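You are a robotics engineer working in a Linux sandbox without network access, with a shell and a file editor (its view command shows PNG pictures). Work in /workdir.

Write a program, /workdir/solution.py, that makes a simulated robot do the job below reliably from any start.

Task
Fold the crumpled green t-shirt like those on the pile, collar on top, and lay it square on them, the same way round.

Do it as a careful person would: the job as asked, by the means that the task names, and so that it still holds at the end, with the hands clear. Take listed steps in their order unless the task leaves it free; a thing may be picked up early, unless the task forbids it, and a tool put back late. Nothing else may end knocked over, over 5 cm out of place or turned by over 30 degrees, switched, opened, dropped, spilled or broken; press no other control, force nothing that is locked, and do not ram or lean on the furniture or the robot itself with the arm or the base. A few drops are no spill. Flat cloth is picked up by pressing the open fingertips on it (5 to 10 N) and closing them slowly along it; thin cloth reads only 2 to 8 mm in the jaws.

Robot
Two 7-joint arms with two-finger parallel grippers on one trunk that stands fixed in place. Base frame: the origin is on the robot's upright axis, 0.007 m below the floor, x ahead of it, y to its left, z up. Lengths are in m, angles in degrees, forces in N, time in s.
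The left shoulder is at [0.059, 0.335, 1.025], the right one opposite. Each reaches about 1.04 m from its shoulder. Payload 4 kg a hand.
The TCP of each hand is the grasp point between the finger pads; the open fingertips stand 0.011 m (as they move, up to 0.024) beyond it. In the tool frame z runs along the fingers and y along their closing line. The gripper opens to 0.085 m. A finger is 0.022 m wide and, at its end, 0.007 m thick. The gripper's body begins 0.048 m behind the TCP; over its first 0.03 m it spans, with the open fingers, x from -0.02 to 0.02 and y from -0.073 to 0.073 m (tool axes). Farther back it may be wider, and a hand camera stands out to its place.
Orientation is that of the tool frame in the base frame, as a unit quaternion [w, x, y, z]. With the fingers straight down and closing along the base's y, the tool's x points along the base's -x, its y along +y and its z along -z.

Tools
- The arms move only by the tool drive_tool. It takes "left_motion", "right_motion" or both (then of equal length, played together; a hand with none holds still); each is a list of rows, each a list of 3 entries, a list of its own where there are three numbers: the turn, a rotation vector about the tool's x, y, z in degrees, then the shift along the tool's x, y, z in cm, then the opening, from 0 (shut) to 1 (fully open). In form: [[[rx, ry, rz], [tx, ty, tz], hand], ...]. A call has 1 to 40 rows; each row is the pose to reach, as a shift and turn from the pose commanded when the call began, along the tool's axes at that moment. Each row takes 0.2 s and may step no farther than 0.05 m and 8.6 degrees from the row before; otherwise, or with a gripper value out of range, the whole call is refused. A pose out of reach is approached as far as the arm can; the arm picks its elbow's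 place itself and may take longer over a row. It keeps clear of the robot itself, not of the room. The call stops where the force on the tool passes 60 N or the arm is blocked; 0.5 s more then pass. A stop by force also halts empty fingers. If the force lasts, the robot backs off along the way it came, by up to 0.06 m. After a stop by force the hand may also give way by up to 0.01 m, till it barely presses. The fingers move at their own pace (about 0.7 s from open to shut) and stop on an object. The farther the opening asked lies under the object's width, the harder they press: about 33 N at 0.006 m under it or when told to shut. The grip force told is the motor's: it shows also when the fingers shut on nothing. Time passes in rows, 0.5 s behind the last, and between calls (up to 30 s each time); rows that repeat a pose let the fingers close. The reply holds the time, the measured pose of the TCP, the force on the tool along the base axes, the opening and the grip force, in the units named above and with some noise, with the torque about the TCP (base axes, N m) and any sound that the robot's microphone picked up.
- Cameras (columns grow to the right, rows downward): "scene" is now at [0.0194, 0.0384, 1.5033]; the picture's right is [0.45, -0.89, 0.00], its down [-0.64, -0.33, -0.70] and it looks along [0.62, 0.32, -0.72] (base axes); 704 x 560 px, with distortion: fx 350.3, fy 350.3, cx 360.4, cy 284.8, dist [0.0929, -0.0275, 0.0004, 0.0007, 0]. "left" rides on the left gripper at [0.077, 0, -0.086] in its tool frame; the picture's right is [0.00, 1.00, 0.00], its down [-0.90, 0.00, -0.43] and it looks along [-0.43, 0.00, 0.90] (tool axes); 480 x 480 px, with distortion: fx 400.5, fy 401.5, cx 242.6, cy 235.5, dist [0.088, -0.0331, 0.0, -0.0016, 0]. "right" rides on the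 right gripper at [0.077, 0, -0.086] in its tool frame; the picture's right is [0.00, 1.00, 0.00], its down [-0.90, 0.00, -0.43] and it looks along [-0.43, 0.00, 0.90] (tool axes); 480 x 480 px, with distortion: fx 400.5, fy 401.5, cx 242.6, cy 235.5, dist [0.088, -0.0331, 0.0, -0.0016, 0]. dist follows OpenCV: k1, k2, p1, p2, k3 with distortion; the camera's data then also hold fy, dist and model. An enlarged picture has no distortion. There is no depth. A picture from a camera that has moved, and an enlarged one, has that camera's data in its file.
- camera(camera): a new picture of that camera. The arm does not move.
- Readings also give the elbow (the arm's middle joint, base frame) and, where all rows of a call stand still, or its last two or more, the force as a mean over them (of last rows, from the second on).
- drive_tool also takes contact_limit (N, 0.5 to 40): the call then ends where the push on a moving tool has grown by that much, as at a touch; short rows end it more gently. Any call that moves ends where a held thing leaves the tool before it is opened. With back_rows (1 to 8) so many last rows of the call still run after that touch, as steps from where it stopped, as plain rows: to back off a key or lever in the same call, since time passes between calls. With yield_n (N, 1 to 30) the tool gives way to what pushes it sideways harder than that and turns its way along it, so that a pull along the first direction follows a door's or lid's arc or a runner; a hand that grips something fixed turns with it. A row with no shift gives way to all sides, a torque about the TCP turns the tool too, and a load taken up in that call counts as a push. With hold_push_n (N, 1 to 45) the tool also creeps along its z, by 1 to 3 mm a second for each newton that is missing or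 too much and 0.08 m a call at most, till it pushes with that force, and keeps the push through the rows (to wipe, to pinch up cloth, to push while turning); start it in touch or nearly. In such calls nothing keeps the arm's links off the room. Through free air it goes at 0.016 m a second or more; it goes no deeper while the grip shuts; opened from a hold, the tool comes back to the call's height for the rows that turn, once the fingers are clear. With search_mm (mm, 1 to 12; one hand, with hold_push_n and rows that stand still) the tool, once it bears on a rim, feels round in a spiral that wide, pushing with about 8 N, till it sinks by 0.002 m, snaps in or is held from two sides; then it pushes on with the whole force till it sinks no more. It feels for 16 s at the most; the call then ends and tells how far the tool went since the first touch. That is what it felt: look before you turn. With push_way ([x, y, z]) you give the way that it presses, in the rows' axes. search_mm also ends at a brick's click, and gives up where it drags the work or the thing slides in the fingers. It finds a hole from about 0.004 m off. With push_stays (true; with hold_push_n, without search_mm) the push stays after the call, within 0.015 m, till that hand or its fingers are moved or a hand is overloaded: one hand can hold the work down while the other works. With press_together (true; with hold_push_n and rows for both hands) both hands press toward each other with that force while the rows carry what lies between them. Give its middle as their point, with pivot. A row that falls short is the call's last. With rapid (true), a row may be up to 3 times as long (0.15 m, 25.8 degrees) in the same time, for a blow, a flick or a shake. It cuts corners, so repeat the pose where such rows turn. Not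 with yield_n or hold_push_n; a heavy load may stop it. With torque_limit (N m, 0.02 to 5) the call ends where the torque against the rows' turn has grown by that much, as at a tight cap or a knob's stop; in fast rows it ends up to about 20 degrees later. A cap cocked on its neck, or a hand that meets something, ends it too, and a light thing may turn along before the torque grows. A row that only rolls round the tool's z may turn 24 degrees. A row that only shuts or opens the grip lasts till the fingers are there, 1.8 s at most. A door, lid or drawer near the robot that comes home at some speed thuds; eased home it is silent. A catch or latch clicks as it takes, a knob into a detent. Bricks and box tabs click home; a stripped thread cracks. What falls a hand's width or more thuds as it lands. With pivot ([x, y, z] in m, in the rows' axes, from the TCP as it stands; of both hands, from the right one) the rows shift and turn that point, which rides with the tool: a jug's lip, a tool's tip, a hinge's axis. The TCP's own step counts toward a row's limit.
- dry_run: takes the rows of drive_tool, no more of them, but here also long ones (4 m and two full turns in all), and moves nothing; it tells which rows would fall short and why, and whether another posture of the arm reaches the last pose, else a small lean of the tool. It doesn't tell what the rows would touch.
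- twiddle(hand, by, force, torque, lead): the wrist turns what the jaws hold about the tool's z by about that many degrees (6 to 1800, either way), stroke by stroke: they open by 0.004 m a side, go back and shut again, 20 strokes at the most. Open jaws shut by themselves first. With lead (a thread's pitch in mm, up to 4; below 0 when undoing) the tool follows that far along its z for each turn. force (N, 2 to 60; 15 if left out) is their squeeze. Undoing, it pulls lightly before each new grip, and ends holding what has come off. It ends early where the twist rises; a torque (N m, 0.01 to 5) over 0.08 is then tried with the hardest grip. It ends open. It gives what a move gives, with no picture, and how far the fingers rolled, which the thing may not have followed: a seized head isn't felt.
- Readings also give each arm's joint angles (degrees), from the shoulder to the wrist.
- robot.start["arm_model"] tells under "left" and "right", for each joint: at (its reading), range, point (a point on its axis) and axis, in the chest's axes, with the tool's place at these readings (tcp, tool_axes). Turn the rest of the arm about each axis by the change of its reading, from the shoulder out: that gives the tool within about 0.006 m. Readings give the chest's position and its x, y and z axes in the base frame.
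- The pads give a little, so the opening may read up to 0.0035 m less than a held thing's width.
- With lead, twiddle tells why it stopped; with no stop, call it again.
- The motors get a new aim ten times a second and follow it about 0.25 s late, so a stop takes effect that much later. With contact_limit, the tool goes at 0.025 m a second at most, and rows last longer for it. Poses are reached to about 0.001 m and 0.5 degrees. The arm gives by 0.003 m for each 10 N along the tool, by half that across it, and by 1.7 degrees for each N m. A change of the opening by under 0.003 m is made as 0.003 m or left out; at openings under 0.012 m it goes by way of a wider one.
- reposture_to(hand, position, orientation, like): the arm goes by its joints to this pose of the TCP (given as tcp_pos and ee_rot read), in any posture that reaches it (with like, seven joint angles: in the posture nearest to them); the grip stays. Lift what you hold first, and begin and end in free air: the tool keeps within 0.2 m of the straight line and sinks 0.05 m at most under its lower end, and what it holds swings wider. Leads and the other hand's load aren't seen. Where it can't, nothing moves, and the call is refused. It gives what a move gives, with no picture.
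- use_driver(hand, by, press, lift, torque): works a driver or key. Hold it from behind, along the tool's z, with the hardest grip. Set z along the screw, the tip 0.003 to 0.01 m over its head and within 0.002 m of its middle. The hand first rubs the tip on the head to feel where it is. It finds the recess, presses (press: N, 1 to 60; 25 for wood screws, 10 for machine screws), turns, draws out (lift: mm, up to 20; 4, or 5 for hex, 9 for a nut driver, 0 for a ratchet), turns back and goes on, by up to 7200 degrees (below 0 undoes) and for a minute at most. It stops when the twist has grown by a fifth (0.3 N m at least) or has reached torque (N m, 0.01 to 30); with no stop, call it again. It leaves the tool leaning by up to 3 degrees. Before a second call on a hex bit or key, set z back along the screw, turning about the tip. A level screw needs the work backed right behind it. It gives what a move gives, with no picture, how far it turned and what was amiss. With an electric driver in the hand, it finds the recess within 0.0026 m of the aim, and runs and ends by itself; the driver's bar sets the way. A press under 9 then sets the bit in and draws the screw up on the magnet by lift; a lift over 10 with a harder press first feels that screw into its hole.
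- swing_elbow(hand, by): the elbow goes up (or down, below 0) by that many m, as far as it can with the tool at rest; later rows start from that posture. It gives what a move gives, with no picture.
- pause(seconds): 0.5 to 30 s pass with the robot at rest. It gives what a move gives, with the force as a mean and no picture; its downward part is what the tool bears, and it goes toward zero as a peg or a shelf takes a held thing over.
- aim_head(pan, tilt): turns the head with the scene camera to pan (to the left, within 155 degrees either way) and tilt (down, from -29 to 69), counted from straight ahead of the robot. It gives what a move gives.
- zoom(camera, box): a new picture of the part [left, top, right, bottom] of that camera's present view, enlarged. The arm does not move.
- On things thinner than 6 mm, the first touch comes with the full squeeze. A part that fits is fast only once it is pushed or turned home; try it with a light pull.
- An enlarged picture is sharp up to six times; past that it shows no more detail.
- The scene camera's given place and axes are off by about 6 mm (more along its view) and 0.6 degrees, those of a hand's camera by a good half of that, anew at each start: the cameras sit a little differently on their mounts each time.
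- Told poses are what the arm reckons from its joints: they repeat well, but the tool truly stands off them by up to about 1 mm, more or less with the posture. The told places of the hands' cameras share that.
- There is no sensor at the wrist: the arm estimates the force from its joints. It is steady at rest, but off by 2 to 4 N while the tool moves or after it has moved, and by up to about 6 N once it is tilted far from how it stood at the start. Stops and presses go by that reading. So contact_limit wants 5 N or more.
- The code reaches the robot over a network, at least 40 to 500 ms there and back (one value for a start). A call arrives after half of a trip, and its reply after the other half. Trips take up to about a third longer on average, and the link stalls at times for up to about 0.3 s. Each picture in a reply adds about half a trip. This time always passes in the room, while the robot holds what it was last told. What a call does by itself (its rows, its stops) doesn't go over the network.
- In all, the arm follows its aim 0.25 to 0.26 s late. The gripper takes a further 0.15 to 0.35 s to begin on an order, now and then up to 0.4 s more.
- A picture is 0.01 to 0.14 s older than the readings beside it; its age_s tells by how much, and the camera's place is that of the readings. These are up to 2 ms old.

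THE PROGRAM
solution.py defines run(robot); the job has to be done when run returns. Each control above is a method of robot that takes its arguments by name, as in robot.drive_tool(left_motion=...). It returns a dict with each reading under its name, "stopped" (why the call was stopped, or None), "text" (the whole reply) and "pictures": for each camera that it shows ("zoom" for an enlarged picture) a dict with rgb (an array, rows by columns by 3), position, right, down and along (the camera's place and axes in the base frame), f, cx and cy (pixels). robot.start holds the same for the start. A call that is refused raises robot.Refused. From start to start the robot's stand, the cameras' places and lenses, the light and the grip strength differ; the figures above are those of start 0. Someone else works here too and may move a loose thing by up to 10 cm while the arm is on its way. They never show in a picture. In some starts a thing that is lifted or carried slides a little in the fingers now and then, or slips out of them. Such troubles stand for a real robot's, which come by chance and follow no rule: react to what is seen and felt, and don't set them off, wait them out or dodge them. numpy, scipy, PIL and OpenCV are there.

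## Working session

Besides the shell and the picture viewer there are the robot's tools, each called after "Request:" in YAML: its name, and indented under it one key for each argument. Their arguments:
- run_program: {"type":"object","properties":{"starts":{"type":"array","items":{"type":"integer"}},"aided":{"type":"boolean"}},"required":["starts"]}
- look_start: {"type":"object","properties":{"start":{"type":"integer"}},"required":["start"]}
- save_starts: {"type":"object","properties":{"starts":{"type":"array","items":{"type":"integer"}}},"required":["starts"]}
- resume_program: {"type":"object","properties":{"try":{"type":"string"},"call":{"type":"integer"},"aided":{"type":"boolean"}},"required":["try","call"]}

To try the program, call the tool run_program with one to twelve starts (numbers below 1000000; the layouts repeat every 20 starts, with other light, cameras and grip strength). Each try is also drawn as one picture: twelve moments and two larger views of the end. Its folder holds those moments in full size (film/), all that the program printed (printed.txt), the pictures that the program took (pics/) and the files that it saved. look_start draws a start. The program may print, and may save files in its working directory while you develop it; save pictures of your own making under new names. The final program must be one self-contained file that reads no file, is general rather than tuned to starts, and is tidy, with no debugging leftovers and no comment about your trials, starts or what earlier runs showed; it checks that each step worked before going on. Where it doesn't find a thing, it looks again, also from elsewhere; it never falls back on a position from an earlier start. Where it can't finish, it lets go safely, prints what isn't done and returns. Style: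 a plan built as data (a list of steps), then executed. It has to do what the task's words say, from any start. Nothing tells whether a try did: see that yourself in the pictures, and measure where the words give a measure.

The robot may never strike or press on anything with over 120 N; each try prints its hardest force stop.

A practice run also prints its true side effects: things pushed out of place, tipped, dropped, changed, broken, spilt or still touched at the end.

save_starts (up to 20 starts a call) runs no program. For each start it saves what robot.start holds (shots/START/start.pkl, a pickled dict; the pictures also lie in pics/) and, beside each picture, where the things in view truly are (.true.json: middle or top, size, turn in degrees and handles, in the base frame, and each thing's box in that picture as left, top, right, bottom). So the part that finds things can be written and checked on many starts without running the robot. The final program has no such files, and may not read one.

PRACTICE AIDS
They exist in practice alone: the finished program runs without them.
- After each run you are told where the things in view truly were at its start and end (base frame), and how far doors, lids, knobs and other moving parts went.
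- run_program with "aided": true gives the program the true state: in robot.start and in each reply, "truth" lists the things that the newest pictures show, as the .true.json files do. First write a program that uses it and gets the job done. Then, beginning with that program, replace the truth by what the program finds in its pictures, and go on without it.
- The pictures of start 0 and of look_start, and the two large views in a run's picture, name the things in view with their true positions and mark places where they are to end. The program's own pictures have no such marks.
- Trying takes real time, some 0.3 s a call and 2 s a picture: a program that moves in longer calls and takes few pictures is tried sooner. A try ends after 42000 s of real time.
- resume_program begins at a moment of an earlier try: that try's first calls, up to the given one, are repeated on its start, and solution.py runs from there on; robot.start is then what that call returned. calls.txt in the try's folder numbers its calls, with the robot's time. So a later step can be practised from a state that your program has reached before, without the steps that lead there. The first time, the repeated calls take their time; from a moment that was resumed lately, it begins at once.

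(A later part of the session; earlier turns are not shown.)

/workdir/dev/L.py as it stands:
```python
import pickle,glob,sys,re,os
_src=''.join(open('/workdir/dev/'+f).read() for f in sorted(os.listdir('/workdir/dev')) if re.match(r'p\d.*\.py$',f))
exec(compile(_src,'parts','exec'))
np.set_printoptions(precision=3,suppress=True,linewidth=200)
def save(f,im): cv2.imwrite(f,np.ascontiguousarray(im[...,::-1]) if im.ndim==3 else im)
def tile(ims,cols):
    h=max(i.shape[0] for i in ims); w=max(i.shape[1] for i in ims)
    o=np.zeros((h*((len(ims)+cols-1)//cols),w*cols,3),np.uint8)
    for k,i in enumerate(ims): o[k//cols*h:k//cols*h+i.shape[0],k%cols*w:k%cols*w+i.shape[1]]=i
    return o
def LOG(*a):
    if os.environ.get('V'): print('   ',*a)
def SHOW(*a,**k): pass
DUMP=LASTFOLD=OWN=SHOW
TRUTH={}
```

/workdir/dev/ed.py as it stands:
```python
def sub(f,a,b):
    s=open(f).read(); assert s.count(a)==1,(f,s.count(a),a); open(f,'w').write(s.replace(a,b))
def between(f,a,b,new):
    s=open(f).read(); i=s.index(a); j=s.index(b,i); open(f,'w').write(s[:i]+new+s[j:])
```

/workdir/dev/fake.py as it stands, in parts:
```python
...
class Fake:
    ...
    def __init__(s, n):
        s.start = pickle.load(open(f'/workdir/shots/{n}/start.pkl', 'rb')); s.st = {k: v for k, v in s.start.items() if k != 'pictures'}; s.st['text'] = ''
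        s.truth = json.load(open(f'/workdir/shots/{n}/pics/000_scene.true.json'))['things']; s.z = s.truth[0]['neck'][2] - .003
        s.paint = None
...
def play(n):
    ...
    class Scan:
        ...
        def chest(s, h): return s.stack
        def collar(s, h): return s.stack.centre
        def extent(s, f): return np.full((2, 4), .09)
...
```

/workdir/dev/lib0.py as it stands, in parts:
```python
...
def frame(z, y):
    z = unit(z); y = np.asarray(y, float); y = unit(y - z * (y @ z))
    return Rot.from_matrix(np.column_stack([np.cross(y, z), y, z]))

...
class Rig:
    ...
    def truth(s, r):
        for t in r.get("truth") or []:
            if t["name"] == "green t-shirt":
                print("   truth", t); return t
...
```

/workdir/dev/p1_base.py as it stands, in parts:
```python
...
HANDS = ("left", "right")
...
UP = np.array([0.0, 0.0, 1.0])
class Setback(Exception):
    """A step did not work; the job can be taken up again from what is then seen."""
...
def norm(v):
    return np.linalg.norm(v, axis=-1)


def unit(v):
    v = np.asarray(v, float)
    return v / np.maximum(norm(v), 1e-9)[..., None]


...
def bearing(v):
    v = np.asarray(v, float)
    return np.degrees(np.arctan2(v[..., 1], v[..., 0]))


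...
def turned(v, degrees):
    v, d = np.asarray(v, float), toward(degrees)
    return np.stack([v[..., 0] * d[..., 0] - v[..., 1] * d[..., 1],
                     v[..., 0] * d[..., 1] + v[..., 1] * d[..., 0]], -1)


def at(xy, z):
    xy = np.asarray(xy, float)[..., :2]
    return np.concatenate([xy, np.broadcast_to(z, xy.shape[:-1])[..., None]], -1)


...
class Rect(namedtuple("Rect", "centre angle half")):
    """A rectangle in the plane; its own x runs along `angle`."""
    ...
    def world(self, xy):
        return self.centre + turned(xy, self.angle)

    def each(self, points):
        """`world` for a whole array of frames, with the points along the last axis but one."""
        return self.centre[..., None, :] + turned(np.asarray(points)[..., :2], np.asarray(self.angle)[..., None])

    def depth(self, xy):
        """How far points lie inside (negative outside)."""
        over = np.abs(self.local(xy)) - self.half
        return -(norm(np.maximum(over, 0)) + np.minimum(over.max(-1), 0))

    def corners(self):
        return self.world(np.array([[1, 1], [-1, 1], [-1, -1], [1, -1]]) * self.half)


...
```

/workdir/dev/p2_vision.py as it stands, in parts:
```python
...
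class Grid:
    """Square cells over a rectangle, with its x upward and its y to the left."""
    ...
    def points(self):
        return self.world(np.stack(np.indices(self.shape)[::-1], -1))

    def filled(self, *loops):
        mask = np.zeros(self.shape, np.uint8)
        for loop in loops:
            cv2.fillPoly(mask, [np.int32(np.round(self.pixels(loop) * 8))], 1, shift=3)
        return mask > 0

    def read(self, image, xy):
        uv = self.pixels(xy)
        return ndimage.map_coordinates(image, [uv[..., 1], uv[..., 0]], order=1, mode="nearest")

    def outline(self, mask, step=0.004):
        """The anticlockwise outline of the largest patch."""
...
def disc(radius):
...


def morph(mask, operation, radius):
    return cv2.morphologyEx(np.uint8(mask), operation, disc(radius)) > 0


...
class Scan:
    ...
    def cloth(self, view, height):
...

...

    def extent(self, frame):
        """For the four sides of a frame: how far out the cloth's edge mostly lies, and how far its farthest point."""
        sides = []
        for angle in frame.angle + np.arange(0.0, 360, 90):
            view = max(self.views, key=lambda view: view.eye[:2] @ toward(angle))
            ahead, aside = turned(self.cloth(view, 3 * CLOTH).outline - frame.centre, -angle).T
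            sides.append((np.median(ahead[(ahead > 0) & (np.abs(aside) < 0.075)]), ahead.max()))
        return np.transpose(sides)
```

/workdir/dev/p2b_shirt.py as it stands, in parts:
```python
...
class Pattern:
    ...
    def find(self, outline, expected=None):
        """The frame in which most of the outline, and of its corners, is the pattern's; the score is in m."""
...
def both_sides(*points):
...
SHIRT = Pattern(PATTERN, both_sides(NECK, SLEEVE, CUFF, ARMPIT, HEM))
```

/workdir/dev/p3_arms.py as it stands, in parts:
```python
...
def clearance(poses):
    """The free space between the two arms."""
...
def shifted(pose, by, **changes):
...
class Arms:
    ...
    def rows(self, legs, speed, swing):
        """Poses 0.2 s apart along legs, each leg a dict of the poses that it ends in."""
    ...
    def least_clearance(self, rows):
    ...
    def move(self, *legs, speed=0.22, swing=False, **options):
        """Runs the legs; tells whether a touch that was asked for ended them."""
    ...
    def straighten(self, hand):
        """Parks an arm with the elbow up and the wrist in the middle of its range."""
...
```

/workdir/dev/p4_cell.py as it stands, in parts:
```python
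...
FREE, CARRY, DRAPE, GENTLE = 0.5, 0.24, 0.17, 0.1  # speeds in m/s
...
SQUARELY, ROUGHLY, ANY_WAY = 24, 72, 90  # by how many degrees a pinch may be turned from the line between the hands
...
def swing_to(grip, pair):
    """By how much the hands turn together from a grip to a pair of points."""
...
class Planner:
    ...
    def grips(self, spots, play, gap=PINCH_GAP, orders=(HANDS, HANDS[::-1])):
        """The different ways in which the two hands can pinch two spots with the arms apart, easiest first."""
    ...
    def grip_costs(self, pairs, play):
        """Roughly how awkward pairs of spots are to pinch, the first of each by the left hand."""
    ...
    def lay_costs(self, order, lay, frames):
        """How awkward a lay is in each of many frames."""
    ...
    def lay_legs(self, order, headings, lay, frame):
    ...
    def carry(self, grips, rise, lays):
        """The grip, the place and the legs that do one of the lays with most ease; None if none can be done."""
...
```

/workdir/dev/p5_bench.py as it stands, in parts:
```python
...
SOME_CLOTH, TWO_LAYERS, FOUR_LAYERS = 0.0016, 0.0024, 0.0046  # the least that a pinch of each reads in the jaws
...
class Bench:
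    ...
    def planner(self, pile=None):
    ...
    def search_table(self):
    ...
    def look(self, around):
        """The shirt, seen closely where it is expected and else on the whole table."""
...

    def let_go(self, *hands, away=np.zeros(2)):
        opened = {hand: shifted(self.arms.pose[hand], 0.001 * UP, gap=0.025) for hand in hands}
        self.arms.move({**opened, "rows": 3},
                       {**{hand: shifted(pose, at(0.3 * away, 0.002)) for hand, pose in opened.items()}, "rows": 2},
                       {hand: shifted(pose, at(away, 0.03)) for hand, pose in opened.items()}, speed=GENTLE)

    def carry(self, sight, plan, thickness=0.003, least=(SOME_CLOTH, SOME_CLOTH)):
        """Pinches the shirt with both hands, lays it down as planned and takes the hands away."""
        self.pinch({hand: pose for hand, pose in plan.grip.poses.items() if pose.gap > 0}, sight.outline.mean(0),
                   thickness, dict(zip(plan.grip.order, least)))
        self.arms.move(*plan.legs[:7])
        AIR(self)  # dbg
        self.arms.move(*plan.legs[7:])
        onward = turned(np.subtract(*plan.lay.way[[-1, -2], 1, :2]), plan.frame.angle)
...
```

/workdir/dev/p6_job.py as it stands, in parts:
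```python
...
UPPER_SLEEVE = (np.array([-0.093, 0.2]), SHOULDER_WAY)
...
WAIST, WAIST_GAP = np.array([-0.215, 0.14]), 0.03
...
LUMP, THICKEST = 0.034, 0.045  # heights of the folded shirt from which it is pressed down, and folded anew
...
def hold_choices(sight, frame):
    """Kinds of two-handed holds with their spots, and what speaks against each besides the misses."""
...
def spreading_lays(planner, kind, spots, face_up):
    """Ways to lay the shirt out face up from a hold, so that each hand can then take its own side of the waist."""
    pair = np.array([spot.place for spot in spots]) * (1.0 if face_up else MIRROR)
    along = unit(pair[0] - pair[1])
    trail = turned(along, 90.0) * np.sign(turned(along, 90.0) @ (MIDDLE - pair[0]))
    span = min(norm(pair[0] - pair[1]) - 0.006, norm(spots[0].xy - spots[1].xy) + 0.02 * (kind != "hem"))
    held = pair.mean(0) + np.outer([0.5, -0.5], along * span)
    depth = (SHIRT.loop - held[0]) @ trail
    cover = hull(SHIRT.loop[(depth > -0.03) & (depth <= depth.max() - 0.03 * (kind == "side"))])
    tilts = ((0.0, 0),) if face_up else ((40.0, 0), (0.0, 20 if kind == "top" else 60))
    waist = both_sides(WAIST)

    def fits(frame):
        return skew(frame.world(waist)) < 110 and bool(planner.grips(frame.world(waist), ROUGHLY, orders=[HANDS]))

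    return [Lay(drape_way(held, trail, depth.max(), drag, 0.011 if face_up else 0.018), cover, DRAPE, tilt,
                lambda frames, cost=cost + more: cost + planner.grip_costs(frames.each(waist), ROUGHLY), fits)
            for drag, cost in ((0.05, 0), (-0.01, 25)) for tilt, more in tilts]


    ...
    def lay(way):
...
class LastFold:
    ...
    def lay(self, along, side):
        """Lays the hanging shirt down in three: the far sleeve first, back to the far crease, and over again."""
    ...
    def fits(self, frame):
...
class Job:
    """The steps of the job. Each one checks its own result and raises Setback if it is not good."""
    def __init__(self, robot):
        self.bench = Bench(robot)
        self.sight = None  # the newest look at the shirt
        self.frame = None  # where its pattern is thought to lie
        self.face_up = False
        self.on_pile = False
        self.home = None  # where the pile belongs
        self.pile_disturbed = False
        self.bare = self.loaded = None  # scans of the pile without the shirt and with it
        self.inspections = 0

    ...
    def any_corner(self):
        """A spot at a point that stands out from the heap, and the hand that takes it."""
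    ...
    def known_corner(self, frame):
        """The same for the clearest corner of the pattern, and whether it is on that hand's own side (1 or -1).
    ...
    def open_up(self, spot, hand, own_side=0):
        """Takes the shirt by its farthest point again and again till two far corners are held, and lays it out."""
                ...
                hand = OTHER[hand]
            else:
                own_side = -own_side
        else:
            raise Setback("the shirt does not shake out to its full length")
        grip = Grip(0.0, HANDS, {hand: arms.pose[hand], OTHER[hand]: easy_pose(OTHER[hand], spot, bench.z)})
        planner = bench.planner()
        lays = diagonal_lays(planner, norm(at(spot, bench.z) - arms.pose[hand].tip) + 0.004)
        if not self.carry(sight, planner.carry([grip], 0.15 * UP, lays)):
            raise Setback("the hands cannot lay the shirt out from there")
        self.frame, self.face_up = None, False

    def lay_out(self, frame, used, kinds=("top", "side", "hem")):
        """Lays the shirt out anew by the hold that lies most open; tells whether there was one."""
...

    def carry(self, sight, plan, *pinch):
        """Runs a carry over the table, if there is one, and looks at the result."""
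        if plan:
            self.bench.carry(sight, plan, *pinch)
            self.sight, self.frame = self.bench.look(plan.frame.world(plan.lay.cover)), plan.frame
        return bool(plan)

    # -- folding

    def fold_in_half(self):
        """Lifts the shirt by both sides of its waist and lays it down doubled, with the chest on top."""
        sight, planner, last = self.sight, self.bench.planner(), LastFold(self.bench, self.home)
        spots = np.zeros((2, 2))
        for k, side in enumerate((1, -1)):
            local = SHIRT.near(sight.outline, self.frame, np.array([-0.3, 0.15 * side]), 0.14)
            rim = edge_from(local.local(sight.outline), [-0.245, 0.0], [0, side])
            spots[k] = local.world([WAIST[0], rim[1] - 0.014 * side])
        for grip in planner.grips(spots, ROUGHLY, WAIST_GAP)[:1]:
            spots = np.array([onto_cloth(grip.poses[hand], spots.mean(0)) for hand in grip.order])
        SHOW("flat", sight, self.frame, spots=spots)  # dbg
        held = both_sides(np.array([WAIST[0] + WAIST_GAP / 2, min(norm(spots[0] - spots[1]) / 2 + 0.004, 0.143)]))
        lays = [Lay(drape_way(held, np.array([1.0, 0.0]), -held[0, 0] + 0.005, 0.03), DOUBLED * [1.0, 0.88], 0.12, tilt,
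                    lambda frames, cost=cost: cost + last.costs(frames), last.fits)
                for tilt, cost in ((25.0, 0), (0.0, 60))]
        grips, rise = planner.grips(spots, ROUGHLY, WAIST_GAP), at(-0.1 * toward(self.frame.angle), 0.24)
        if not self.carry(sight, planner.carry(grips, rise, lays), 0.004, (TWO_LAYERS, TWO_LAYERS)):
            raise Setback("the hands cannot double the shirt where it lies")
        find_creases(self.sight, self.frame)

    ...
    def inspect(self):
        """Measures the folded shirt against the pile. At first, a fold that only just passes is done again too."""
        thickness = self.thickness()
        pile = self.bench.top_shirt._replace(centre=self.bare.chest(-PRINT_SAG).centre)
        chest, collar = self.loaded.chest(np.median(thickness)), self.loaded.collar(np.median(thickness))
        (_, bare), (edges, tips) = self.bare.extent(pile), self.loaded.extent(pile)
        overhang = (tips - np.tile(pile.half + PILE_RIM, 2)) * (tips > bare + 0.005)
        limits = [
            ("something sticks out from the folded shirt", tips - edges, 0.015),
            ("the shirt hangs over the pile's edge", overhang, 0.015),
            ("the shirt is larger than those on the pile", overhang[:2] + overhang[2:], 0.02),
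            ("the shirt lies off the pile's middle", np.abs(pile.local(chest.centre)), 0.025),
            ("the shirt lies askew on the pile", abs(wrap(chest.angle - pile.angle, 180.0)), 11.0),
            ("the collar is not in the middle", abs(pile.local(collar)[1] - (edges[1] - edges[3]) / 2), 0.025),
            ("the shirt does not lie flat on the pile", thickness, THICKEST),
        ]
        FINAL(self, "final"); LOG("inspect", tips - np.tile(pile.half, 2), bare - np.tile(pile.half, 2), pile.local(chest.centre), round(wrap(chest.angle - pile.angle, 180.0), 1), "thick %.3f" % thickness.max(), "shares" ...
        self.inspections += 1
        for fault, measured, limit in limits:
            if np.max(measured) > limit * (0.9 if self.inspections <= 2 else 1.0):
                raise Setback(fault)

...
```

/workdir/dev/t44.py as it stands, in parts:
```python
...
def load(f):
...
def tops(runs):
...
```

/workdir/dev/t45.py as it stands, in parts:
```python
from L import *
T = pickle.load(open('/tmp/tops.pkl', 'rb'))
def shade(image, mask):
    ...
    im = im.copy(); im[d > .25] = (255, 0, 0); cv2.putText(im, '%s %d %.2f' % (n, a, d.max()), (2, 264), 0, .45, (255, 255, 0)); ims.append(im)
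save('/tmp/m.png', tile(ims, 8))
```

```bash
cd /workdir/dev; cat > t46.py <<'E'
from t44 import *
import fake, traceback
def job(n):
    f = fake.Fake(n); J = Job(f); b = J.bench
    for h in HANDS: b.arms.straighten(h)
    b.z = f.z; b.pile_top = f.z + .041; b.wide = f.start['pictures']['scene']
    heap = np.array(f.truth[0]['centre'][:2]); k = np.array(f.truth[0]['corners']); a = float(bearing(k[0] - k[2])) - 65.8
    T = Rect(heap, a, None); b.table = Rect(T.world([0.0975, 0.024]), a, np.array([.3125, .631])); b.pile = b.top_shirt = Rect(T.world([-.018, -.373]), a + 1.5, np.array([.111, .092]))
    return f, J, b
import L
L.AIR = SHOW
for k in (87, 102, 115, 128, 141, 154, 166, 176, 186, 196, 206):
    f, J, b = job(6106); f.paint = load('/workdir/runs/023_start6106/pics/%03d_zoom.png' % k)
    J.sight = b.search_table(); m = SHIRT.find(J.sight.outline); J.face_up = True; used = []
    print(k, '%.2f' % m.score, [(kind, round(sum(s.miss for s in sp) + e, 3)) for kind, sp, e in hold_choices(J.sight, m.frame)])
    lg = b.let_go
    def let_go(*h, **kw):
        print('   end', {x[0]: (b.arms.pose[x].tip, int(norm(b.arms.pose[x].lean))) for x in HANDS}, 'clear %.3f' % clearance(b.arms.pose), kw); lg(*h, **kw)
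        print('   after', {x[0]: (b.arms.pose[x].tip, int(norm(b.arms.pose[x].lean))) for x in HANDS}, 'clear %.3f' % clearance(b.arms.pose))
    b.let_go = let_go
    try: print('  ', J.lay_out(m.frame, used), used)
    except Setback as e: print('  ', e, [x.name for x in traceback.extract_tb(e.__traceback__)])
E
python t46.py
```

```text
87 0.91 [('top', np.float64(0.017)), ('hem', np.float64(0.174)), ('side', np.float64(0.059)), ('side', np.float64(0.134))]
   end {'l': (array([0.67 , 0.645, 0.758]), 0), 'r': (array([0.448, 0.445, 0.763]), 27)} clear 0.051 {'away': array([-0.023,  0.026])}
   after {'l': (array([0.647, 0.671, 0.789]), 0), 'r': (array([0.425, 0.471, 0.794]), 29)} clear 0.034
   True ['side']
102 1.12 [('top', np.float64(0.015)), ('hem', np.float64(0.125)), ('side', np.float64(0.05)), ('side', np.float64(0.094))]
   end {'l': (array([0.67 , 0.645, 0.758]), 0), 'r': (array([0.448, 0.445, 0.763]), 27)} clear 0.051 {'away': array([-0.023,  0.026])}
   after {'l': (array([0.647, 0.671, 0.789]), 0), 'r': (array([0.425, 0.471, 0.794]), 29)} clear 0.034
   True ['side']
115 1.17 [('top', np.float64(0.01)), ('hem', np.float64(0.102)), ('side', np.float64(0.043)), ('side', np.float64(0.076))]
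   end {'l': (array([0.67 , 0.645, 0.758]), 0), 'r': (array([0.448, 0.445, 0.763]), 27)} clear 0.051 {'away': array([-0.023,  0.026])}
   after {'l': (array([0.647, 0.671, 0.789]), 0), 'r': (array([0.425, 0.471, 0.794]), 29)} clear 0.034
   True ['side']
128 1.15 [('top', np.float64(0.017)), ('hem', np.float64(0.103)), ('side', np.float64(0.068)), ('side', np.float64(0.069))]
   end {'l': (array([0.67 , 0.645, 0.758]), 0), 'r': (array([0.448, 0.445, 0.763]), 27)} clear 0.051 {'away': array([-0.023,  0.026])}
   after {'l': (array([0.647, 0.671, 0.789]), 0), 'r': (array([0.425, 0.471, 0.794]), 29)} clear 0.034
   True ['side']
141 1.13 [('top', np.float64(0.013)), ('hem', np.float64(0.11)), ('side', np.float64(0.059)), ('side', np.float64(0.079))]
   end {'l': (array([0.67 , 0.645, 0.758]), 0), 'r': (array([0.448, 0.445, 0.763]), 27)} clear 0.051 {'away': array([-0.023,  0.026])}
   after {'l': (array([0.647, 0.671, 0.789]), 0), 'r': (array([0.425, 0.471, 0.794]), 29)} clear 0.034
   True ['side']
154 0.99 [('top', np.float64(0.03)), ('hem', np.float64(0.128)), ('side', np.float64(0.089)), ('side', np.float64(0.09))]
   end {'l': (array([0.67 , 0.645, 0.758]), 0), 'r': (array([0.448, 0.445, 0.763]), 27)} clear 0.051 {'away': array([-0.023,  0.026])}
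   after {'l': (array([0.647, 0.671, 0.789]), 0), 'r': (array([0.425, 0.471, 0.794]), 29)} clear 0.034
   True ['side']
166 0.96 [('top', np.float64(0.019)), ('hem', np.float64(0.147)), ('side', np.float64(0.086)), ('side', np.float64(0.083))]
   end {'l': (array([0.846, 0.264, 0.76 ]), 13), 'r': (array([0.561, 0.172, 0.76 ]), 8)} clear 0.036 {'away': array([ 0.011, -0.033])}
   after {'l': (array([0.856, 0.231, 0.791]), 15), 'r': (array([0.572, 0.138, 0.791]), 8)} clear 0.042
   True ['side']
176 1.02 [('top', np.float64(0.014)), ('hem', np.float64(0.219)), ('side', np.float64(0.122)), ('side', np.float64(0.11))]
   end {'l': (array([0.846, 0.264, 0.76 ]), 13), 'r': (array([0.561, 0.172, 0.76 ]), 8)} clear 0.036 {'away': array([ 0.011, -0.033])}
   after {'l': (array([0.856, 0.231, 0.791]), 15), 'r': (array([0.572, 0.138, 0.791]), 8)} clear 0.042
   True ['side']
186 1.05 [('top', np.float64(0.014)), ('hem', np.float64(0.21)), ('side', np.float64(0.126)), ('side', np.float64(0.104))]
   end {'l': (array([0.846, 0.264, 0.76 ]), 13), 'r': (array([0.561, 0.172, 0.76 ]), 8)} clear 0.036 {'away': array([ 0.011, -0.033])}
   after {'l': (array([0.856, 0.231, 0.791]), 15), 'r': (array([0.572, 0.138, 0.791]), 8)} clear 0.042
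   True ['side']
196 0.97 [('top', np.float64(0.011)), ('hem', np.float64(0.217)), ('side', np.float64(0.134)), ('side', np.float64(0.103))]
   end {'l': (array([0.846, 0.264, 0.76 ]), 13), 'r': (array([0.561, 0.172, 0.76 ]), 8)} clear 0.036 {'away': array([ 0.011, -0.033])}
   after {'l': (array([0.856, 0.231, 0.791]), 15), 'r': (array([0.572, 0.138, 0.791]), 8)} clear 0.042
   True ['side']
206 0.96 [('top', np.float64(0.011)), ('hem', np.float64(0.252)), ('side', np.float64(0.17)), ('side', np.float64(0.105))]
   end {'l': (array([0.846, 0.264, 0.76 ]), 13), 'r': (array([0.561, 0.172, 0.76 ]), 8)} clear 0.036 {'away': array([ 0.011, -0.033])}
   after {'l': (array([0.856, 0.231, 0.791]), 15), 'r': (array([0.572, 0.138, 0.791]), 8)} clear 0.042
   True ['side']
```

```bash
cd /workdir/dev; cat > t47.py <<'E'
exec(open('t46.py').read().split('for k in (87')[0])
import collections
for k in (87, 102, 176, 222):
    f, J, b = job(6106); f.paint = load('/workdir/runs/023_start6106/pics/%03d_zoom.png' % k)
    s = J.sight = b.search_table(); m = SHIRT.find(J.sight.outline); P = b.planner()
    kind, spots, _ = hold_choices(s, m.frame)[0]; pair = np.array([x.xy for x in spots])
    G = P.grips(pair, ANY_WAY, .03); print(k, pair.ravel(), [x.place for x in spots], [(round(g.cost), g.order, [int(norm(p.lean)) for p in g.poses.values()]) for g in G])
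    C = collections.Counter(); lays = spreading_lays(P, kind, spots, True)
    legs, room = P.legs, P.lay_room
    def legs2(grip, rise, lay, frame):
        r = legs(grip, rise, lay, frame); ll = P.lay_legs(grip.order, np.array([grip.poses[h].heading for h in grip.order]) + swing_to(grip, at(frame.world(lay.way[0, :, :2]), 0)), lay, frame)
        C[(bool(r), bool(ll), lay.fits(frame))] += 1
        if sum(C.values()) < 6: print('    ', frame.centre, frame.angle, bool(r), bool(ll), lay.fits(frame), P.lay_costs(grip.order, lay, frame), lay.later(frame))
        return r
    P.legs = legs2
    print('  ', bool(P.carry(G, at(0.5 * (s.outline.mean(0) - pair.mean(0)), 0.25), lays)), C)
print(b.table, b.table.corners(), b.pile)
E
python t47.py
```

```text
87 [0.753 0.562 0.894 0.17 ] [array([-0.107,  0.192]), array([-0.126, -0.232])] []
   False Counter()
102 [0.574 0.711 0.796 0.399] [array([-0.107,  0.192]), array([-0.107, -0.192])] []
   False Counter()
176 [0.574 0.586 0.847 0.303] [array([-0.107,  0.192]), array([-0.107, -0.192])] []
   False Counter()
222 [0.749 0.61  0.694 0.234] [array([-0.107,  0.192]), array([-0.107, -0.192])] [(30, ('left', 'right'), [6, 23])]
     [0.846 0.301] -24.0 True True True 95.07883445614048 27.804452625539493
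   True Counter({(True, True, True): 1})
Rect(centre=array([0.741, 0.402]), angle=48.58012735099376, half=array([0.312, 0.631])) [[ 0.474  1.054]
 [ 0.061  0.585]
 [ 1.007 -0.25 ]
 [ 1.42   0.219]] Rect(centre=array([0.962, 0.053]), angle=50.08012735099376, half=array([0.111, 0.092]))
```

```bash
cd /workdir/dev; cat > t48.py <<'E'
from L import *
T = pickle.load(open('/tmp/tops.pkl', 'rb'))
def collar(grid, image, cloth, chest):
    light = np.log(np.float32(image).sum(-1) + 8)
    dark = cv2.GaussianBlur(light, (0, 0), 3.5) - cv2.GaussianBlur(light, (0, 0), 1.3)
    dark = np.tanh(dark / 0.015) * morph(cloth, cv2.MORPH_ERODE, 0.005 / grid.cell)
    frame = Rect(chest, grid.rect.angle, None)
    bottoms = Grid(Rect(np.array([0.056, 0.0]), 0.0, np.array([0.006, 0.024])), 0.002).points().reshape(-1, 1, 2)
    across, found = np.linspace(-0.95, 0.95, 42), []
    rise = 0.036 * across ** 2 + 0.014 * across ** 4
    for width, shear in product(np.linspace(0.042, 0.051, 4), np.linspace(-0.4, 0.4, 9)):
        rim = np.column_stack([rise, width * across + shear * rise])
        band = 0.0125 * turned(unit(np.gradient(rim, axis=0)), 90.0)
        inner, rib, outer = (grid.read(dark, frame.world(bottoms + rim + out * band)) for out in (0, 0.5, 1))
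        s = inner + outer - rib; scores = s.mean(1); k = scores.argmax()
        found.append((scores.max(), bottoms[k, 0] + 0.035 * np.array([1.0, shear]), s.reshape(-1, 2, 21).mean(-1).min(-1).max()))
    score, middle, _ = max(found, key=lambda option: option[0])
    return score, frame.world(middle), max(f[2] for f in found)
R = []
for n, im, m, r in T:
    g = Grid(Rect(*r), .001); sc, mid, half = collar(g, im, m, g.rect.centre)
    light = cv2.GaussianBlur(np.log(np.float32(im[..., 1]) + 4), (0, 0), 1.2)
    d = cv2.morphologyEx(np.minimum(light, np.median(light[m])), cv2.MORPH_BLACKHAT, disc(9))
    top = (g.rect._replace(half=np.array([.085, .08])).depth(g.points()) > 0) & morph(g.filled(g.outline(m)), cv2.MORPH_ERODE, 10) & (norm(g.points() - mid) > .04)
    d = d * top
    R.append((int((d > .22).sum()), int((d > .3).sum()), round(float(sc), 2), round(float(half), 2), n, im, d))
R.sort(key=lambda r: -r[0]); print([r[:2] for r in R]); print(sorted((r[3], r[2], r[4]) for r in R)[:12])
ims = []
for a, a2, sc, h, n, im, d in R[:16]:
    im = cv2.resize(im, None, fx=1, fy=1); cv2.putText(im, '%s %d %d %.2f' % (n, a, a2, h), (2, 264), 0, .45, (255, 255, 0)); ims.append(im)
save('/tmp/m.png', tile(ims, 8))
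E
python t48.py
```

```text
[(735, 401), (446, 338), (418, 244), (217, 16), (193, 0), (189, 88), (127, 0), (121, 8), (116, 0), (99, 52), (96, 0), (70, 0), (68, 0), (62, 0), (50, 0), (50, 0), (44, 26), (40, 0), (26, 0), (17, 0), (15, 0), (11, 0), (11, 0), (5, 0), (3, 0), (3, 0), (2, 0), (2, 0), (1, 0), (1, 0), (0, 0), (0, 0), (0, 0), (0, 0), (0, 0), (0, 0), (0, 0), (0, 0), (0, 0), (0, 0), (0, 0), (0, 0), (0, 0), (0, 0), (0, 0), (0, 0), (0, 0), (0, 0), (0, 0), (0, 0), (0, 0), (0, 0), (0, 0), (0, 0), (0, 0), (0, 0), (0, 0), (0, 0), (0, 0), (0, 0), (0, 0), (0, 0), (0, 0), (0, 0), (0, 0), (0, 0), (0, 0), (0, 0), (0, 0), (0, 0), (0, 0), (0, 0), (0, 0), (0, 0), (0, 0), (0, 0), (0, 0), (0, 0), (0, 0), (0, 0), (0, 0), (0, 0), (0, 0), (0, 0), (0, 0), (0, 0), (0, 0), (0, 0), (0, 0), (0, 0), (0, 0), (0, 0), (0, 0), (0, 0), (0, 0), (0, 0), (0, 0), (0, 0), (0, 0), (0, 0), (0, 0), (0, 0), (0, 0), (0, 0), (0, 0), (0, 0)]
[(0.77, 0.88, '022_3007:170'), (0.78, 0.87, '023_6108:226'), (0.84, 1.03, '019_3007:144'), (0.85, 1.14, '019_3007:128'), (0.86, 0.93, '022_5030:217'), (0.87, 0.96, '017_2001:170'), (0.89, 1.01, '019_3000:184'), (0.89, 1.08, '018_3003:187'), (0.9, 1.09, '023_6102:282'), (0.93, 1.02, '017_2016:116'), (0.96, 1.02, '018_2009:204'), (0.96, 1.02, '023_6102:262')]
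```

View /tmp/m.png

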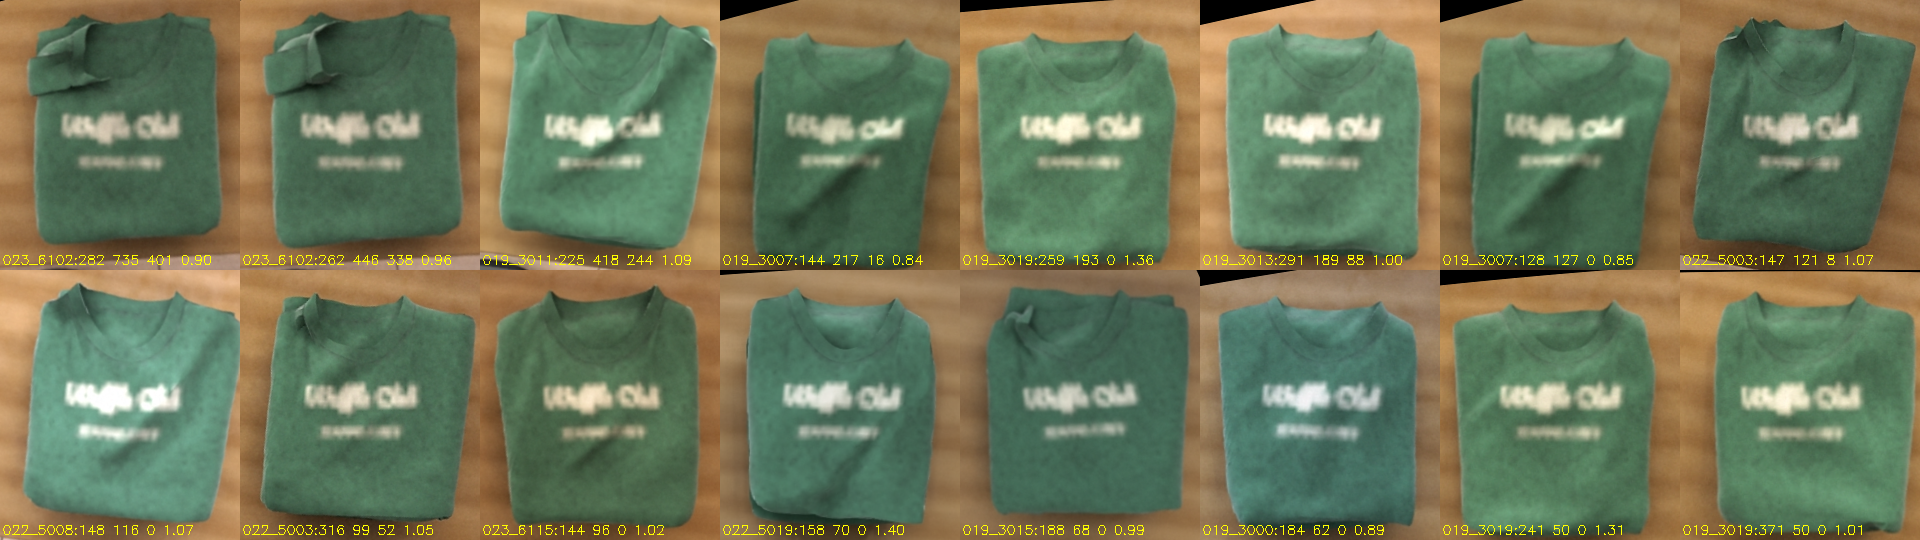

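```bash
cd /workdir/dev; grep -n "dbg" p6_job.py p5_bench.py p2_vision.py | cut -c1-210; grep -n "def spread" -A26 p6_job.py | tail -28; grep -n "def lay_out" -A22 p6_job.py; grep -n "class Scan" p*.py; grep -n "def spreading_lays" p*.py
```

```text
p6_job.py:89:    LOG("flat?", np.array(sides), np.array(hem), top)  # dbg
p6_job.py:123:    LOG("half: slope %.1f top %.3f" % (np.degrees(slope), top), "fold", fold, "hem", hem, "width", thin[:, 1].min(), thin[:, 1].max(), "laid", laid.local(frame.centre), wrap(frame.angle - laid.ang
p6_job.py:124:    SHOW("half", sight, frame)  # dbg
p6_job.py:213:        if len(options) > 1: LASTFOLD(*min(options, key=lambda option: option[0])[::-1])  # dbg
p6_job.py:236:        DUMP("bench", dict(z=self.bench.z, pile_top=self.bench.pile_top, pile=tuple(self.home), table=tuple(self.bench.table), fix=self.bench.fix))  # dbg
p6_job.py:290:            CAP(self)  # dbg
p6_job.py:298:            LOG("match %.2f up %d cover %.2f" % (match.score, self.face_up, signed_area(sight.outline) / signed_area(PATTERN)))  # dbg
p6_job.py:349:        SHOW("heap", sight, spots=[spot])  # dbg
p6_job.py:364:            SHOW("rope", sight, spots=[spot], text="%.3f" % lengths.max())  # dbg
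p6_job.py:388:        LOG("holds", [(c[1], round(c[0], 3), np.round([s.miss for s in c[2]], 3), np.round([s.place[1] for s in c[2]], 2)) for c in choices])  # dbg
p6_job.py:394:            LOG("hold", kind); SHOW("open", sight, frame, spots=pair, text="%s up %d" % (kind, self.face_up))  # dbg
p6_job.py:421:        SHOW("flat", sight, self.frame, spots=spots)  # dbg
p6_job.py:457:        SHOW("crease", sight, spots=[pose.tip for pose in plan.grip.poses.values()])  # dbg
p6_job.py:469:        FINAL(self, "laid")  # dbg
p6_job.py:493:        FINAL(self, "final"); LOG("inspect", tips - np.tile(pile.half, 2), bare - np.tile(pile.half, 2), pile.local(chest.centre), round(wrap(chest.angle - pile.angle, 180.0), 1), "thick %.3f" % t
p6_job.py:531:                LOG("STEP", step.goal, job.bench.arms.state["clock"])  # dbg
p6_job.py:536:                LOG("SETBACK", trouble)  # dbg
p5_bench.py:56:        DUMP("look", (view.picture, self.fix, tuple(area), self.z, dict(TRUTH), tuple(self.pile)))  # dbg
p5_bench.py:88:        DUMP("scan", ([v.picture for v in views], tuple(self.top_shirt), self.pile_top, dict(TRUTH)))  # dbg
p5_bench.py:106:            LOG("pile", seen, lettering, TRUTH.get("pile")); LOG("miss %.4f" % miss)  # dbg
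p5_bench.py:187:            LOG("sightings", len(sightings), fix)  # dbg
p5_bench.py:249:            LOG("REPINCH", {hand: arms.width(hand) for hand in poses})  # dbg
p5_bench.py:263:        AIR(self)  # dbg
p5_bench.py:311:            LOG("pressed to %.3f" % (self.arms.pose[hand].tip[2] - self.pile_top))  # dbg
p5_bench.py:381:        LOG("push", hand, "lean %.0f aside %.0f roll %.0f gap %.2f touch %.4f stroke %.3f of %.3f" % (norm(pose.lean), wrap(bearing(pose.lean) - bearing(normal)), wrap(pose.heading - bearing(pos
--
286:    def spread(self):
287-        """Lifts and lays the shirt by better and better holds till its body lies flat, face up."""
288-        self.sight, used = self.bench.look(self.bench.table.corners()), []
289-        for turn in range(10):
290-            CAP(self)  # dbg
291-            if turn:
292-                with suppress(Setback):
293-                    self.check_pile()
294-            sight = self.sight
295-            match = SHIRT.find(sight.outline, self.frame)
296-            self.judge_face(match.frame)
297-            self.frame = SHIRT.near(sight.outline, match.frame, np.array([-0.35, 0.0]), 0.13)
298-            LOG("match %.2f up %d cover %.2f" % (match.score, self.face_up, signed_area(sight.outline) / signed_area(PATTERN)))  # dbg
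299-            known = match.score > 0.45 and signed_area(sight.outline) > 0.45 * signed_area(PATTERN)
300-            if turn and self.face_up and body_lies_flat(sight, self.frame):
301-                # Front and back lie evenly on each other only when it was last hung from the shoulders.
302-                if used[-1:] == ["top"] or used.count("top") > 1 or not self.lay_out(match.frame, used, ["top"]):
303-                    return
304-            elif not (known and len(used) < 4 and self.lay_out(match.frame, used)):
305-                self.open_up(*(self.known_corner(match.frame) if known else self.any_corner()))
306-                used = []
307-        raise Setback("the shirt does not come to lie flat")
308-
309-    def judge_face(self, frame):
310-        """The print shows on the front. Where the top is flopped over, what was thought before still holds."""
311-        lettering = self.sight.lettering()
312-        if lettering.area > 9e-4 or (lettering.area > 4e-4 and self.sight.gaps(lettering.frame.centre) > 0.03):
383:    def lay_out(self, frame, used, kinds=("top", "side", "hem")):
384-        """Lays the shirt out anew by the hold that lies most open; tells whether there was one."""
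385-        sight, planner = self.sight, self.bench.planner()
386-        choices = [(sum(spot.miss for spot in spots) + extra + 0.025 * used.count(kind), kind, spots)
387-                   for kind, spots, extra in hold_choices(sight, frame) if kind in kinds]
388-        LOG("holds", [(c[1], round(c[0], 3), np.round([s.miss for s in c[2]], 3), np.round([s.place[1] for s in c[2]], 2)) for c in choices])  # dbg
389-        for cost, kind, spots in sorted(choices, key=lambda choice: choice[0]):
390-            if cost > 0.2:
391-                break
392-            pair = np.array([spot.xy for spot in spots])
393-            rise = at(0.5 * (sight.outline.mean(0) - pair.mean(0)), 0.25)
394-            LOG("hold", kind); SHOW("open", sight, frame, spots=pair, text="%s up %d" % (kind, self.face_up))  # dbg
395-            if self.carry(sight, planner.carry(planner.grips(pair, ANY_WAY, 0.03), rise,
396-                                               spreading_lays(planner, kind, spots, self.face_up))):
397-                used.append(kind)
398-                self.face_up = True
399-                return True
400-        return False
401-
402-    def carry(self, sight, plan, *pinch):
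403-        """Runs a carry over the table, if there is one, and looks at the result."""
404-        if plan:
405-            self.bench.carry(sight, plan, *pinch)
p2_vision.py:302:class Scan:
p6_job.py:50:def spreading_lays(planner, kind, spots, face_up):
```

```bash
cd /workdir/dev; mkdir -p old/a; cp p[0-9]*.py old/a/; python - <<'E'
from ed import *
J, B, V = 'p6_job.py', 'p5_bench.py', 'p2_vision.py'
sub(J, """        self.face_up = False
        self.on_pile = False
""", """        self.face_up = False
        self.holds = []  # the kinds of hold tried since it was last shaken out
        self.on_pile = False
""")
sub(J, "self.sight, used = self.bench.look(self.bench.table.corners()), []", "self.sight, holds = self.bench.look(self.bench.table.corners()), self.holds")
sub(J, """                if used[-1:] == ["top"] or used.count("top") > 1 or not self.lay_out(match.frame, used, ["top"]):
                    return
            elif not (known and len(used) < 4 and self.lay_out(match.frame, used)):
                self.open_up(*(self.known_corner(match.frame) if known else self.any_corner()))
                used = []
""", """                if holds[-1:] == ["top"] or holds.count("top") > 1 or not self.lay_out(match.frame, ["top"]):
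                    holds.clear()
                    return
            elif not (known and len(holds) < 4 and self.lay_out(match.frame)):
                holds.clear()
                self.open_up(*(self.known_corner(match.frame) if known else self.any_corner()))
""")
sub(J, 'def lay_out(self, frame, used, kinds=', 'def lay_out(self, frame, kinds=')
sub(J, '0.025 * used.count(kind)', '0.025 * self.holds.count(kind)')
sub(J, """            if self.carry(sight, planner.carry(planner.grips(pair, ANY_WAY, 0.03), rise,
                                               spreading_lays(planner, kind, spots, self.face_up))):
                used.append(kind)
                self.face_up = True
""", """            lays = spreading_lays(planner, kind, spots, self.face_up)
            plan = planner.carry(planner.grips(pair, ANY_WAY, 0.03), rise, lays)
            if plan:
                self.holds.append(kind)
                self.carry(sight, plan)
                self.face_up = True
""")
sub(J, """        if not self.carry(sight, planner.carry([grip], 0.15 * UP, lays)):
            raise Setback("the hands cannot lay the shirt out from there")
""", """        self.carry(sight, planner.carry([grip], 0.15 * UP, lays))
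""")
between(J, '        """Runs a carry over the table, if there is one', '    # -- folding', '''        """Runs a carry over the table and looks at the result."""
        if plan is None:
            raise Setback("the hands cannot carry the shirt on from where it lies")
        self.bench.carry(sight, plan, *pinch)
        self.sight, self.frame = self.bench.look(plan.frame.world(plan.lay.cover)), plan.frame

''')
sub(J, """        if not self.carry(sight, planner.carry(grips, rise, lays), 0.004, (TWO_LAYERS, TWO_LAYERS)):
            raise Setback("the hands cannot double the shirt where it lies")
""", """        self.carry(sight, planner.carry(grips, rise, lays), 0.004, (TWO_LAYERS, TWO_LAYERS))
""")
sub(J, '''"""Ways to lay the shirt out face up from a hold, so that each hand can then take its own side of the waist."""''',
       '''"""Ways to lay the shirt out face up from a hold, so that the hands can then take its waist, or its sleeves."""''')
sub(J, """    waist = both_sides(WAIST)

""", """    waist, sleeves = both_sides(WAIST), both_sides(UPPER_SLEEVE[0])

    def later(frames):
        top = np.minimum(*(planner.grip_costs(frames.each(pair), ANY_WAY) for pair in (sleeves, sleeves[::-1])))
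        return planner.grip_costs(frames.each(waist), ROUGHLY) + (kind != "top") * np.clip(top - 90, 0, 120)

""")
sub(J, "lambda frames, cost=cost + more: cost + planner.grip_costs(frames.each(waist), ROUGHLY), fits)", "lambda frames, cost=cost + more: cost + later(frames), fits)")
sub(J, """        chest, collar = self.loaded.chest(np.median(thickness)), self.loaded.collar(np.median(thickness))
""", """        height = np.median(thickness)
        chest, collar = self.loaded.chest(height), self.loaded.collar(height)
""")
sub(J, """            ("the shirt does not lie flat on the pile", thickness, THICKEST),
""", """            ("the shirt does not lie flat on the pile", thickness, THICKEST),
            ("the shirt's top is wrinkled or has a corner turned over", self.loaded.shadows(height, collar), 2.2e-4),
""")
sub(V, """    def extent(self, frame):
""", '''    def shadows(self, height, collar):
        """The area of the sharp shadows on top, apart from those of the neck's opening."""
        sight, places = self.cloth(self.views[1], height), self.outer.points()
        light = cv2.GaussianBlur(np.log(np.float32(sight.image[..., 1]) + 4), (0, 0), 1.2)
        shade = cv2.morphologyEx(np.minimum(light, np.median(light[sight.mask])), cv2.MORPH_BLACKHAT, disc(9))
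        top = Rect(self.chest(height).centre, self.outer.rect.angle, np.array([0.085, 0.08]))
        inside = morph(self.outer.filled(sight.outline), cv2.MORPH_ERODE, 10) & (top.depth(places) > 0)
        return np.sum((shade > 0.22) & inside & (norm(places - collar) > 0.04)) * self.outer.cell ** 2

    def extent(self, frame):
''')
between(B, "    def let_go(self", "    def carry(self", '''    def let_go(self, *hands, away=np.zeros(2)):
        """Opens the fingers and draws them off the cloth: along `away` if the arms have room for that, else upward."""
        arms = self.arms
        opened = {hand: shifted(arms.pose[hand], 0.001 * UP, gap=0.025) for hand in hands}
        for slide in (away, 0.5 * away, 0.0 * away):
            legs = [{**opened, "rows": 3},
                    {**{hand: shifted(pose, at(0.3 * slide, 0.002)) for hand, pose in opened.items()}, "rows": 2},
                    {hand: shifted(pose, at(slide, 0.03)) for hand, pose in opened.items()}]
            if arms.least_clearance(arms.rows(legs, GENTLE, False)) > 0.003:
                break
        arms.move(*legs, speed=GENTLE)

''')
E
sed -i 's/        def collar(s, h): return s.stack.centre/&\n        def shadows(s, h, c): return 0./' fake.py
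sed -i 's/J.lay_out(m.frame, used), used/J.lay_out(m.frame), J.holds, J.frame/; s/for k in (87, .*/for k in (75, 87, 102, 154, 166, 176):/' t46.py; python t46.py; sed -n 50,76p p6_job.py
```

```text
75 0.98 [('top', np.float64(0.013)), ('hem', np.float64(0.289)), ('side', np.float64(0.06)), ('side', np.float64(0.25))]
   end {'l': (array([0.689, 0.629, 0.758]), 0), 'r': (array([0.467, 0.429, 0.763]), 25)} clear 0.058 {'away': array([-0.023,  0.026])}
   after {'l': (array([0.665, 0.655, 0.789]), 0), 'r': (array([0.443, 0.455, 0.794]), 28)} clear 0.039
   True ['side'] Rect(centre=array([0.905, 0.476]), angle=np.float64(25.488747857571873), half=None)
87 0.91 [('top', np.float64(0.017)), ('hem', np.float64(0.174)), ('side', np.float64(0.059)), ('side', np.float64(0.134))]
   end {'l': (array([0.788, 0.615, 0.76 ]), 12), 'r': (array([0.504, 0.522, 0.766]), 47)} clear 0.057 {'away': array([-0.011,  0.033])}
   after {'l': (array([0.777, 0.648, 0.791]), 12), 'r': (array([0.493, 0.556, 0.797]), 53)} clear 0.053
   True ['side'] Rect(centre=array([0.923, 0.387]), angle=np.float64(1.4887478575718731), half=None)
102 1.12 [('top', np.float64(0.015)), ('hem', np.float64(0.125)), ('side', np.float64(0.05)), ('side', np.float64(0.094))]
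   end {'l': (array([0.788, 0.615, 0.76 ]), 12), 'r': (array([0.504, 0.522, 0.766]), 47)} clear 0.057 {'away': array([-0.011,  0.033])}
   after {'l': (array([0.777, 0.648, 0.791]), 12), 'r': (array([0.493, 0.556, 0.797]), 53)} clear 0.053
   True ['side'] Rect(centre=array([0.923, 0.387]), angle=np.float64(1.4887478575718731), half=None)
154 0.99 [('top', np.float64(0.03)), ('hem', np.float64(0.128)), ('side', np.float64(0.089)), ('side', np.float64(0.09))]
   end {'l': (array([0.788, 0.615, 0.76 ]), 12), 'r': (array([0.504, 0.522, 0.766]), 47)} clear 0.057 {'away': array([-0.011,  0.033])}
   after {'l': (array([0.777, 0.648, 0.791]), 12), 'r': (array([0.493, 0.556, 0.797]), 53)} clear 0.053
   True ['side'] Rect(centre=array([0.923, 0.387]), angle=np.float64(1.4887478575718731), half=None)
166 0.96 [('top', np.float64(0.019)), ('hem', np.float64(0.147)), ('side', np.float64(0.086)), ('side', np.float64(0.083))]
   end {'l': (array([0.846, 0.264, 0.76 ]), 13), 'r': (array([0.561, 0.172, 0.76 ]), 8)} clear 0.036 {'away': array([ 0.011, -0.033])}
   after {'l': (array([0.856, 0.231, 0.791]), 15), 'r': (array([0.572, 0.138, 0.791]), 8)} clear 0.042
   True ['side'] Rect(centre=array([0.821, 0.528]), angle=np.float64(34.51125214242811), half=None)
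176 1.02 [('top', np.float64(0.014)), ('hem', np.float64(0.219)), ('side', np.float64(0.122)), ('side', np.float64(0.11))]
   end {'l': (array([0.846, 0.264, 0.76 ]), 13), 'r': (array([0.561, 0.172, 0.76 ]), 8)} clear 0.036 {'away': array([ 0.011, -0.033])}
   after {'l': (array([0.856, 0.231, 0.791]), 15), 'r': (array([0.572, 0.138, 0.791]), 8)} clear 0.042
   True ['side'] Rect(centre=array([0.821, 0.528]), angle=np.float64(34.51125214242811), half=None)
def spreading_lays(planner, kind, spots, face_up):
    """Ways to lay the shirt out face up from a hold, so that the hands can then take its waist, or its sleeves."""
    pair = np.array([spot.place for spot in spots]) * (1.0 if face_up else MIRROR)
    along = unit(pair[0] - pair[1])
    trail = turned(along, 90.0) * np.sign(turned(along, 90.0) @ (MIDDLE - pair[0]))
    span = min(norm(pair[0] - pair[1]) - 0.006, norm(spots[0].xy - spots[1].xy) + 0.02 * (kind != "hem"))
    held = pair.mean(0) + np.outer([0.5, -0.5], along * span)
    depth = (SHIRT.loop - held[0]) @ trail
    cover = hull(SHIRT.loop[(depth > -0.03) & (depth <= depth.max() - 0.03 * (kind == "side"))])
    tilts = ((0.0, 0),) if face_up else ((40.0, 0), (0.0, 20 if kind == "top" else 60))
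    waist, sleeves = both_sides(WAIST), both_sides(UPPER_SLEEVE[0])

    def later(frames):
        top = np.minimum(*(planner.grip_costs(frames.each(pair), ANY_WAY) for pair in (sleeves, sleeves[::-1])))
        return planner.grip_costs(frames.each(waist), ROUGHLY) + (kind != "top") * np.clip(top - 90, 0, 120)

    def fits(frame):
        return skew(frame.world(waist)) < 110 and bool(planner.grips(frame.world(waist), ROUGHLY, orders=[HANDS]))

    return [Lay(drape_way(held, trail, depth.max(), drag, 0.011 if face_up else 0.018), cover, DRAPE, tilt,
                lambda frames, cost=cost + more: cost + later(frames), fits)
            for drag, cost in ((0.05, 0), (-0.01, 25)) for tilt, more in tilts]


def diagonal_lays(planner, span):
    """Ways to lay the shirt out from two far corners, so that both sleeves can then be reached."""
    def lay(way):
```

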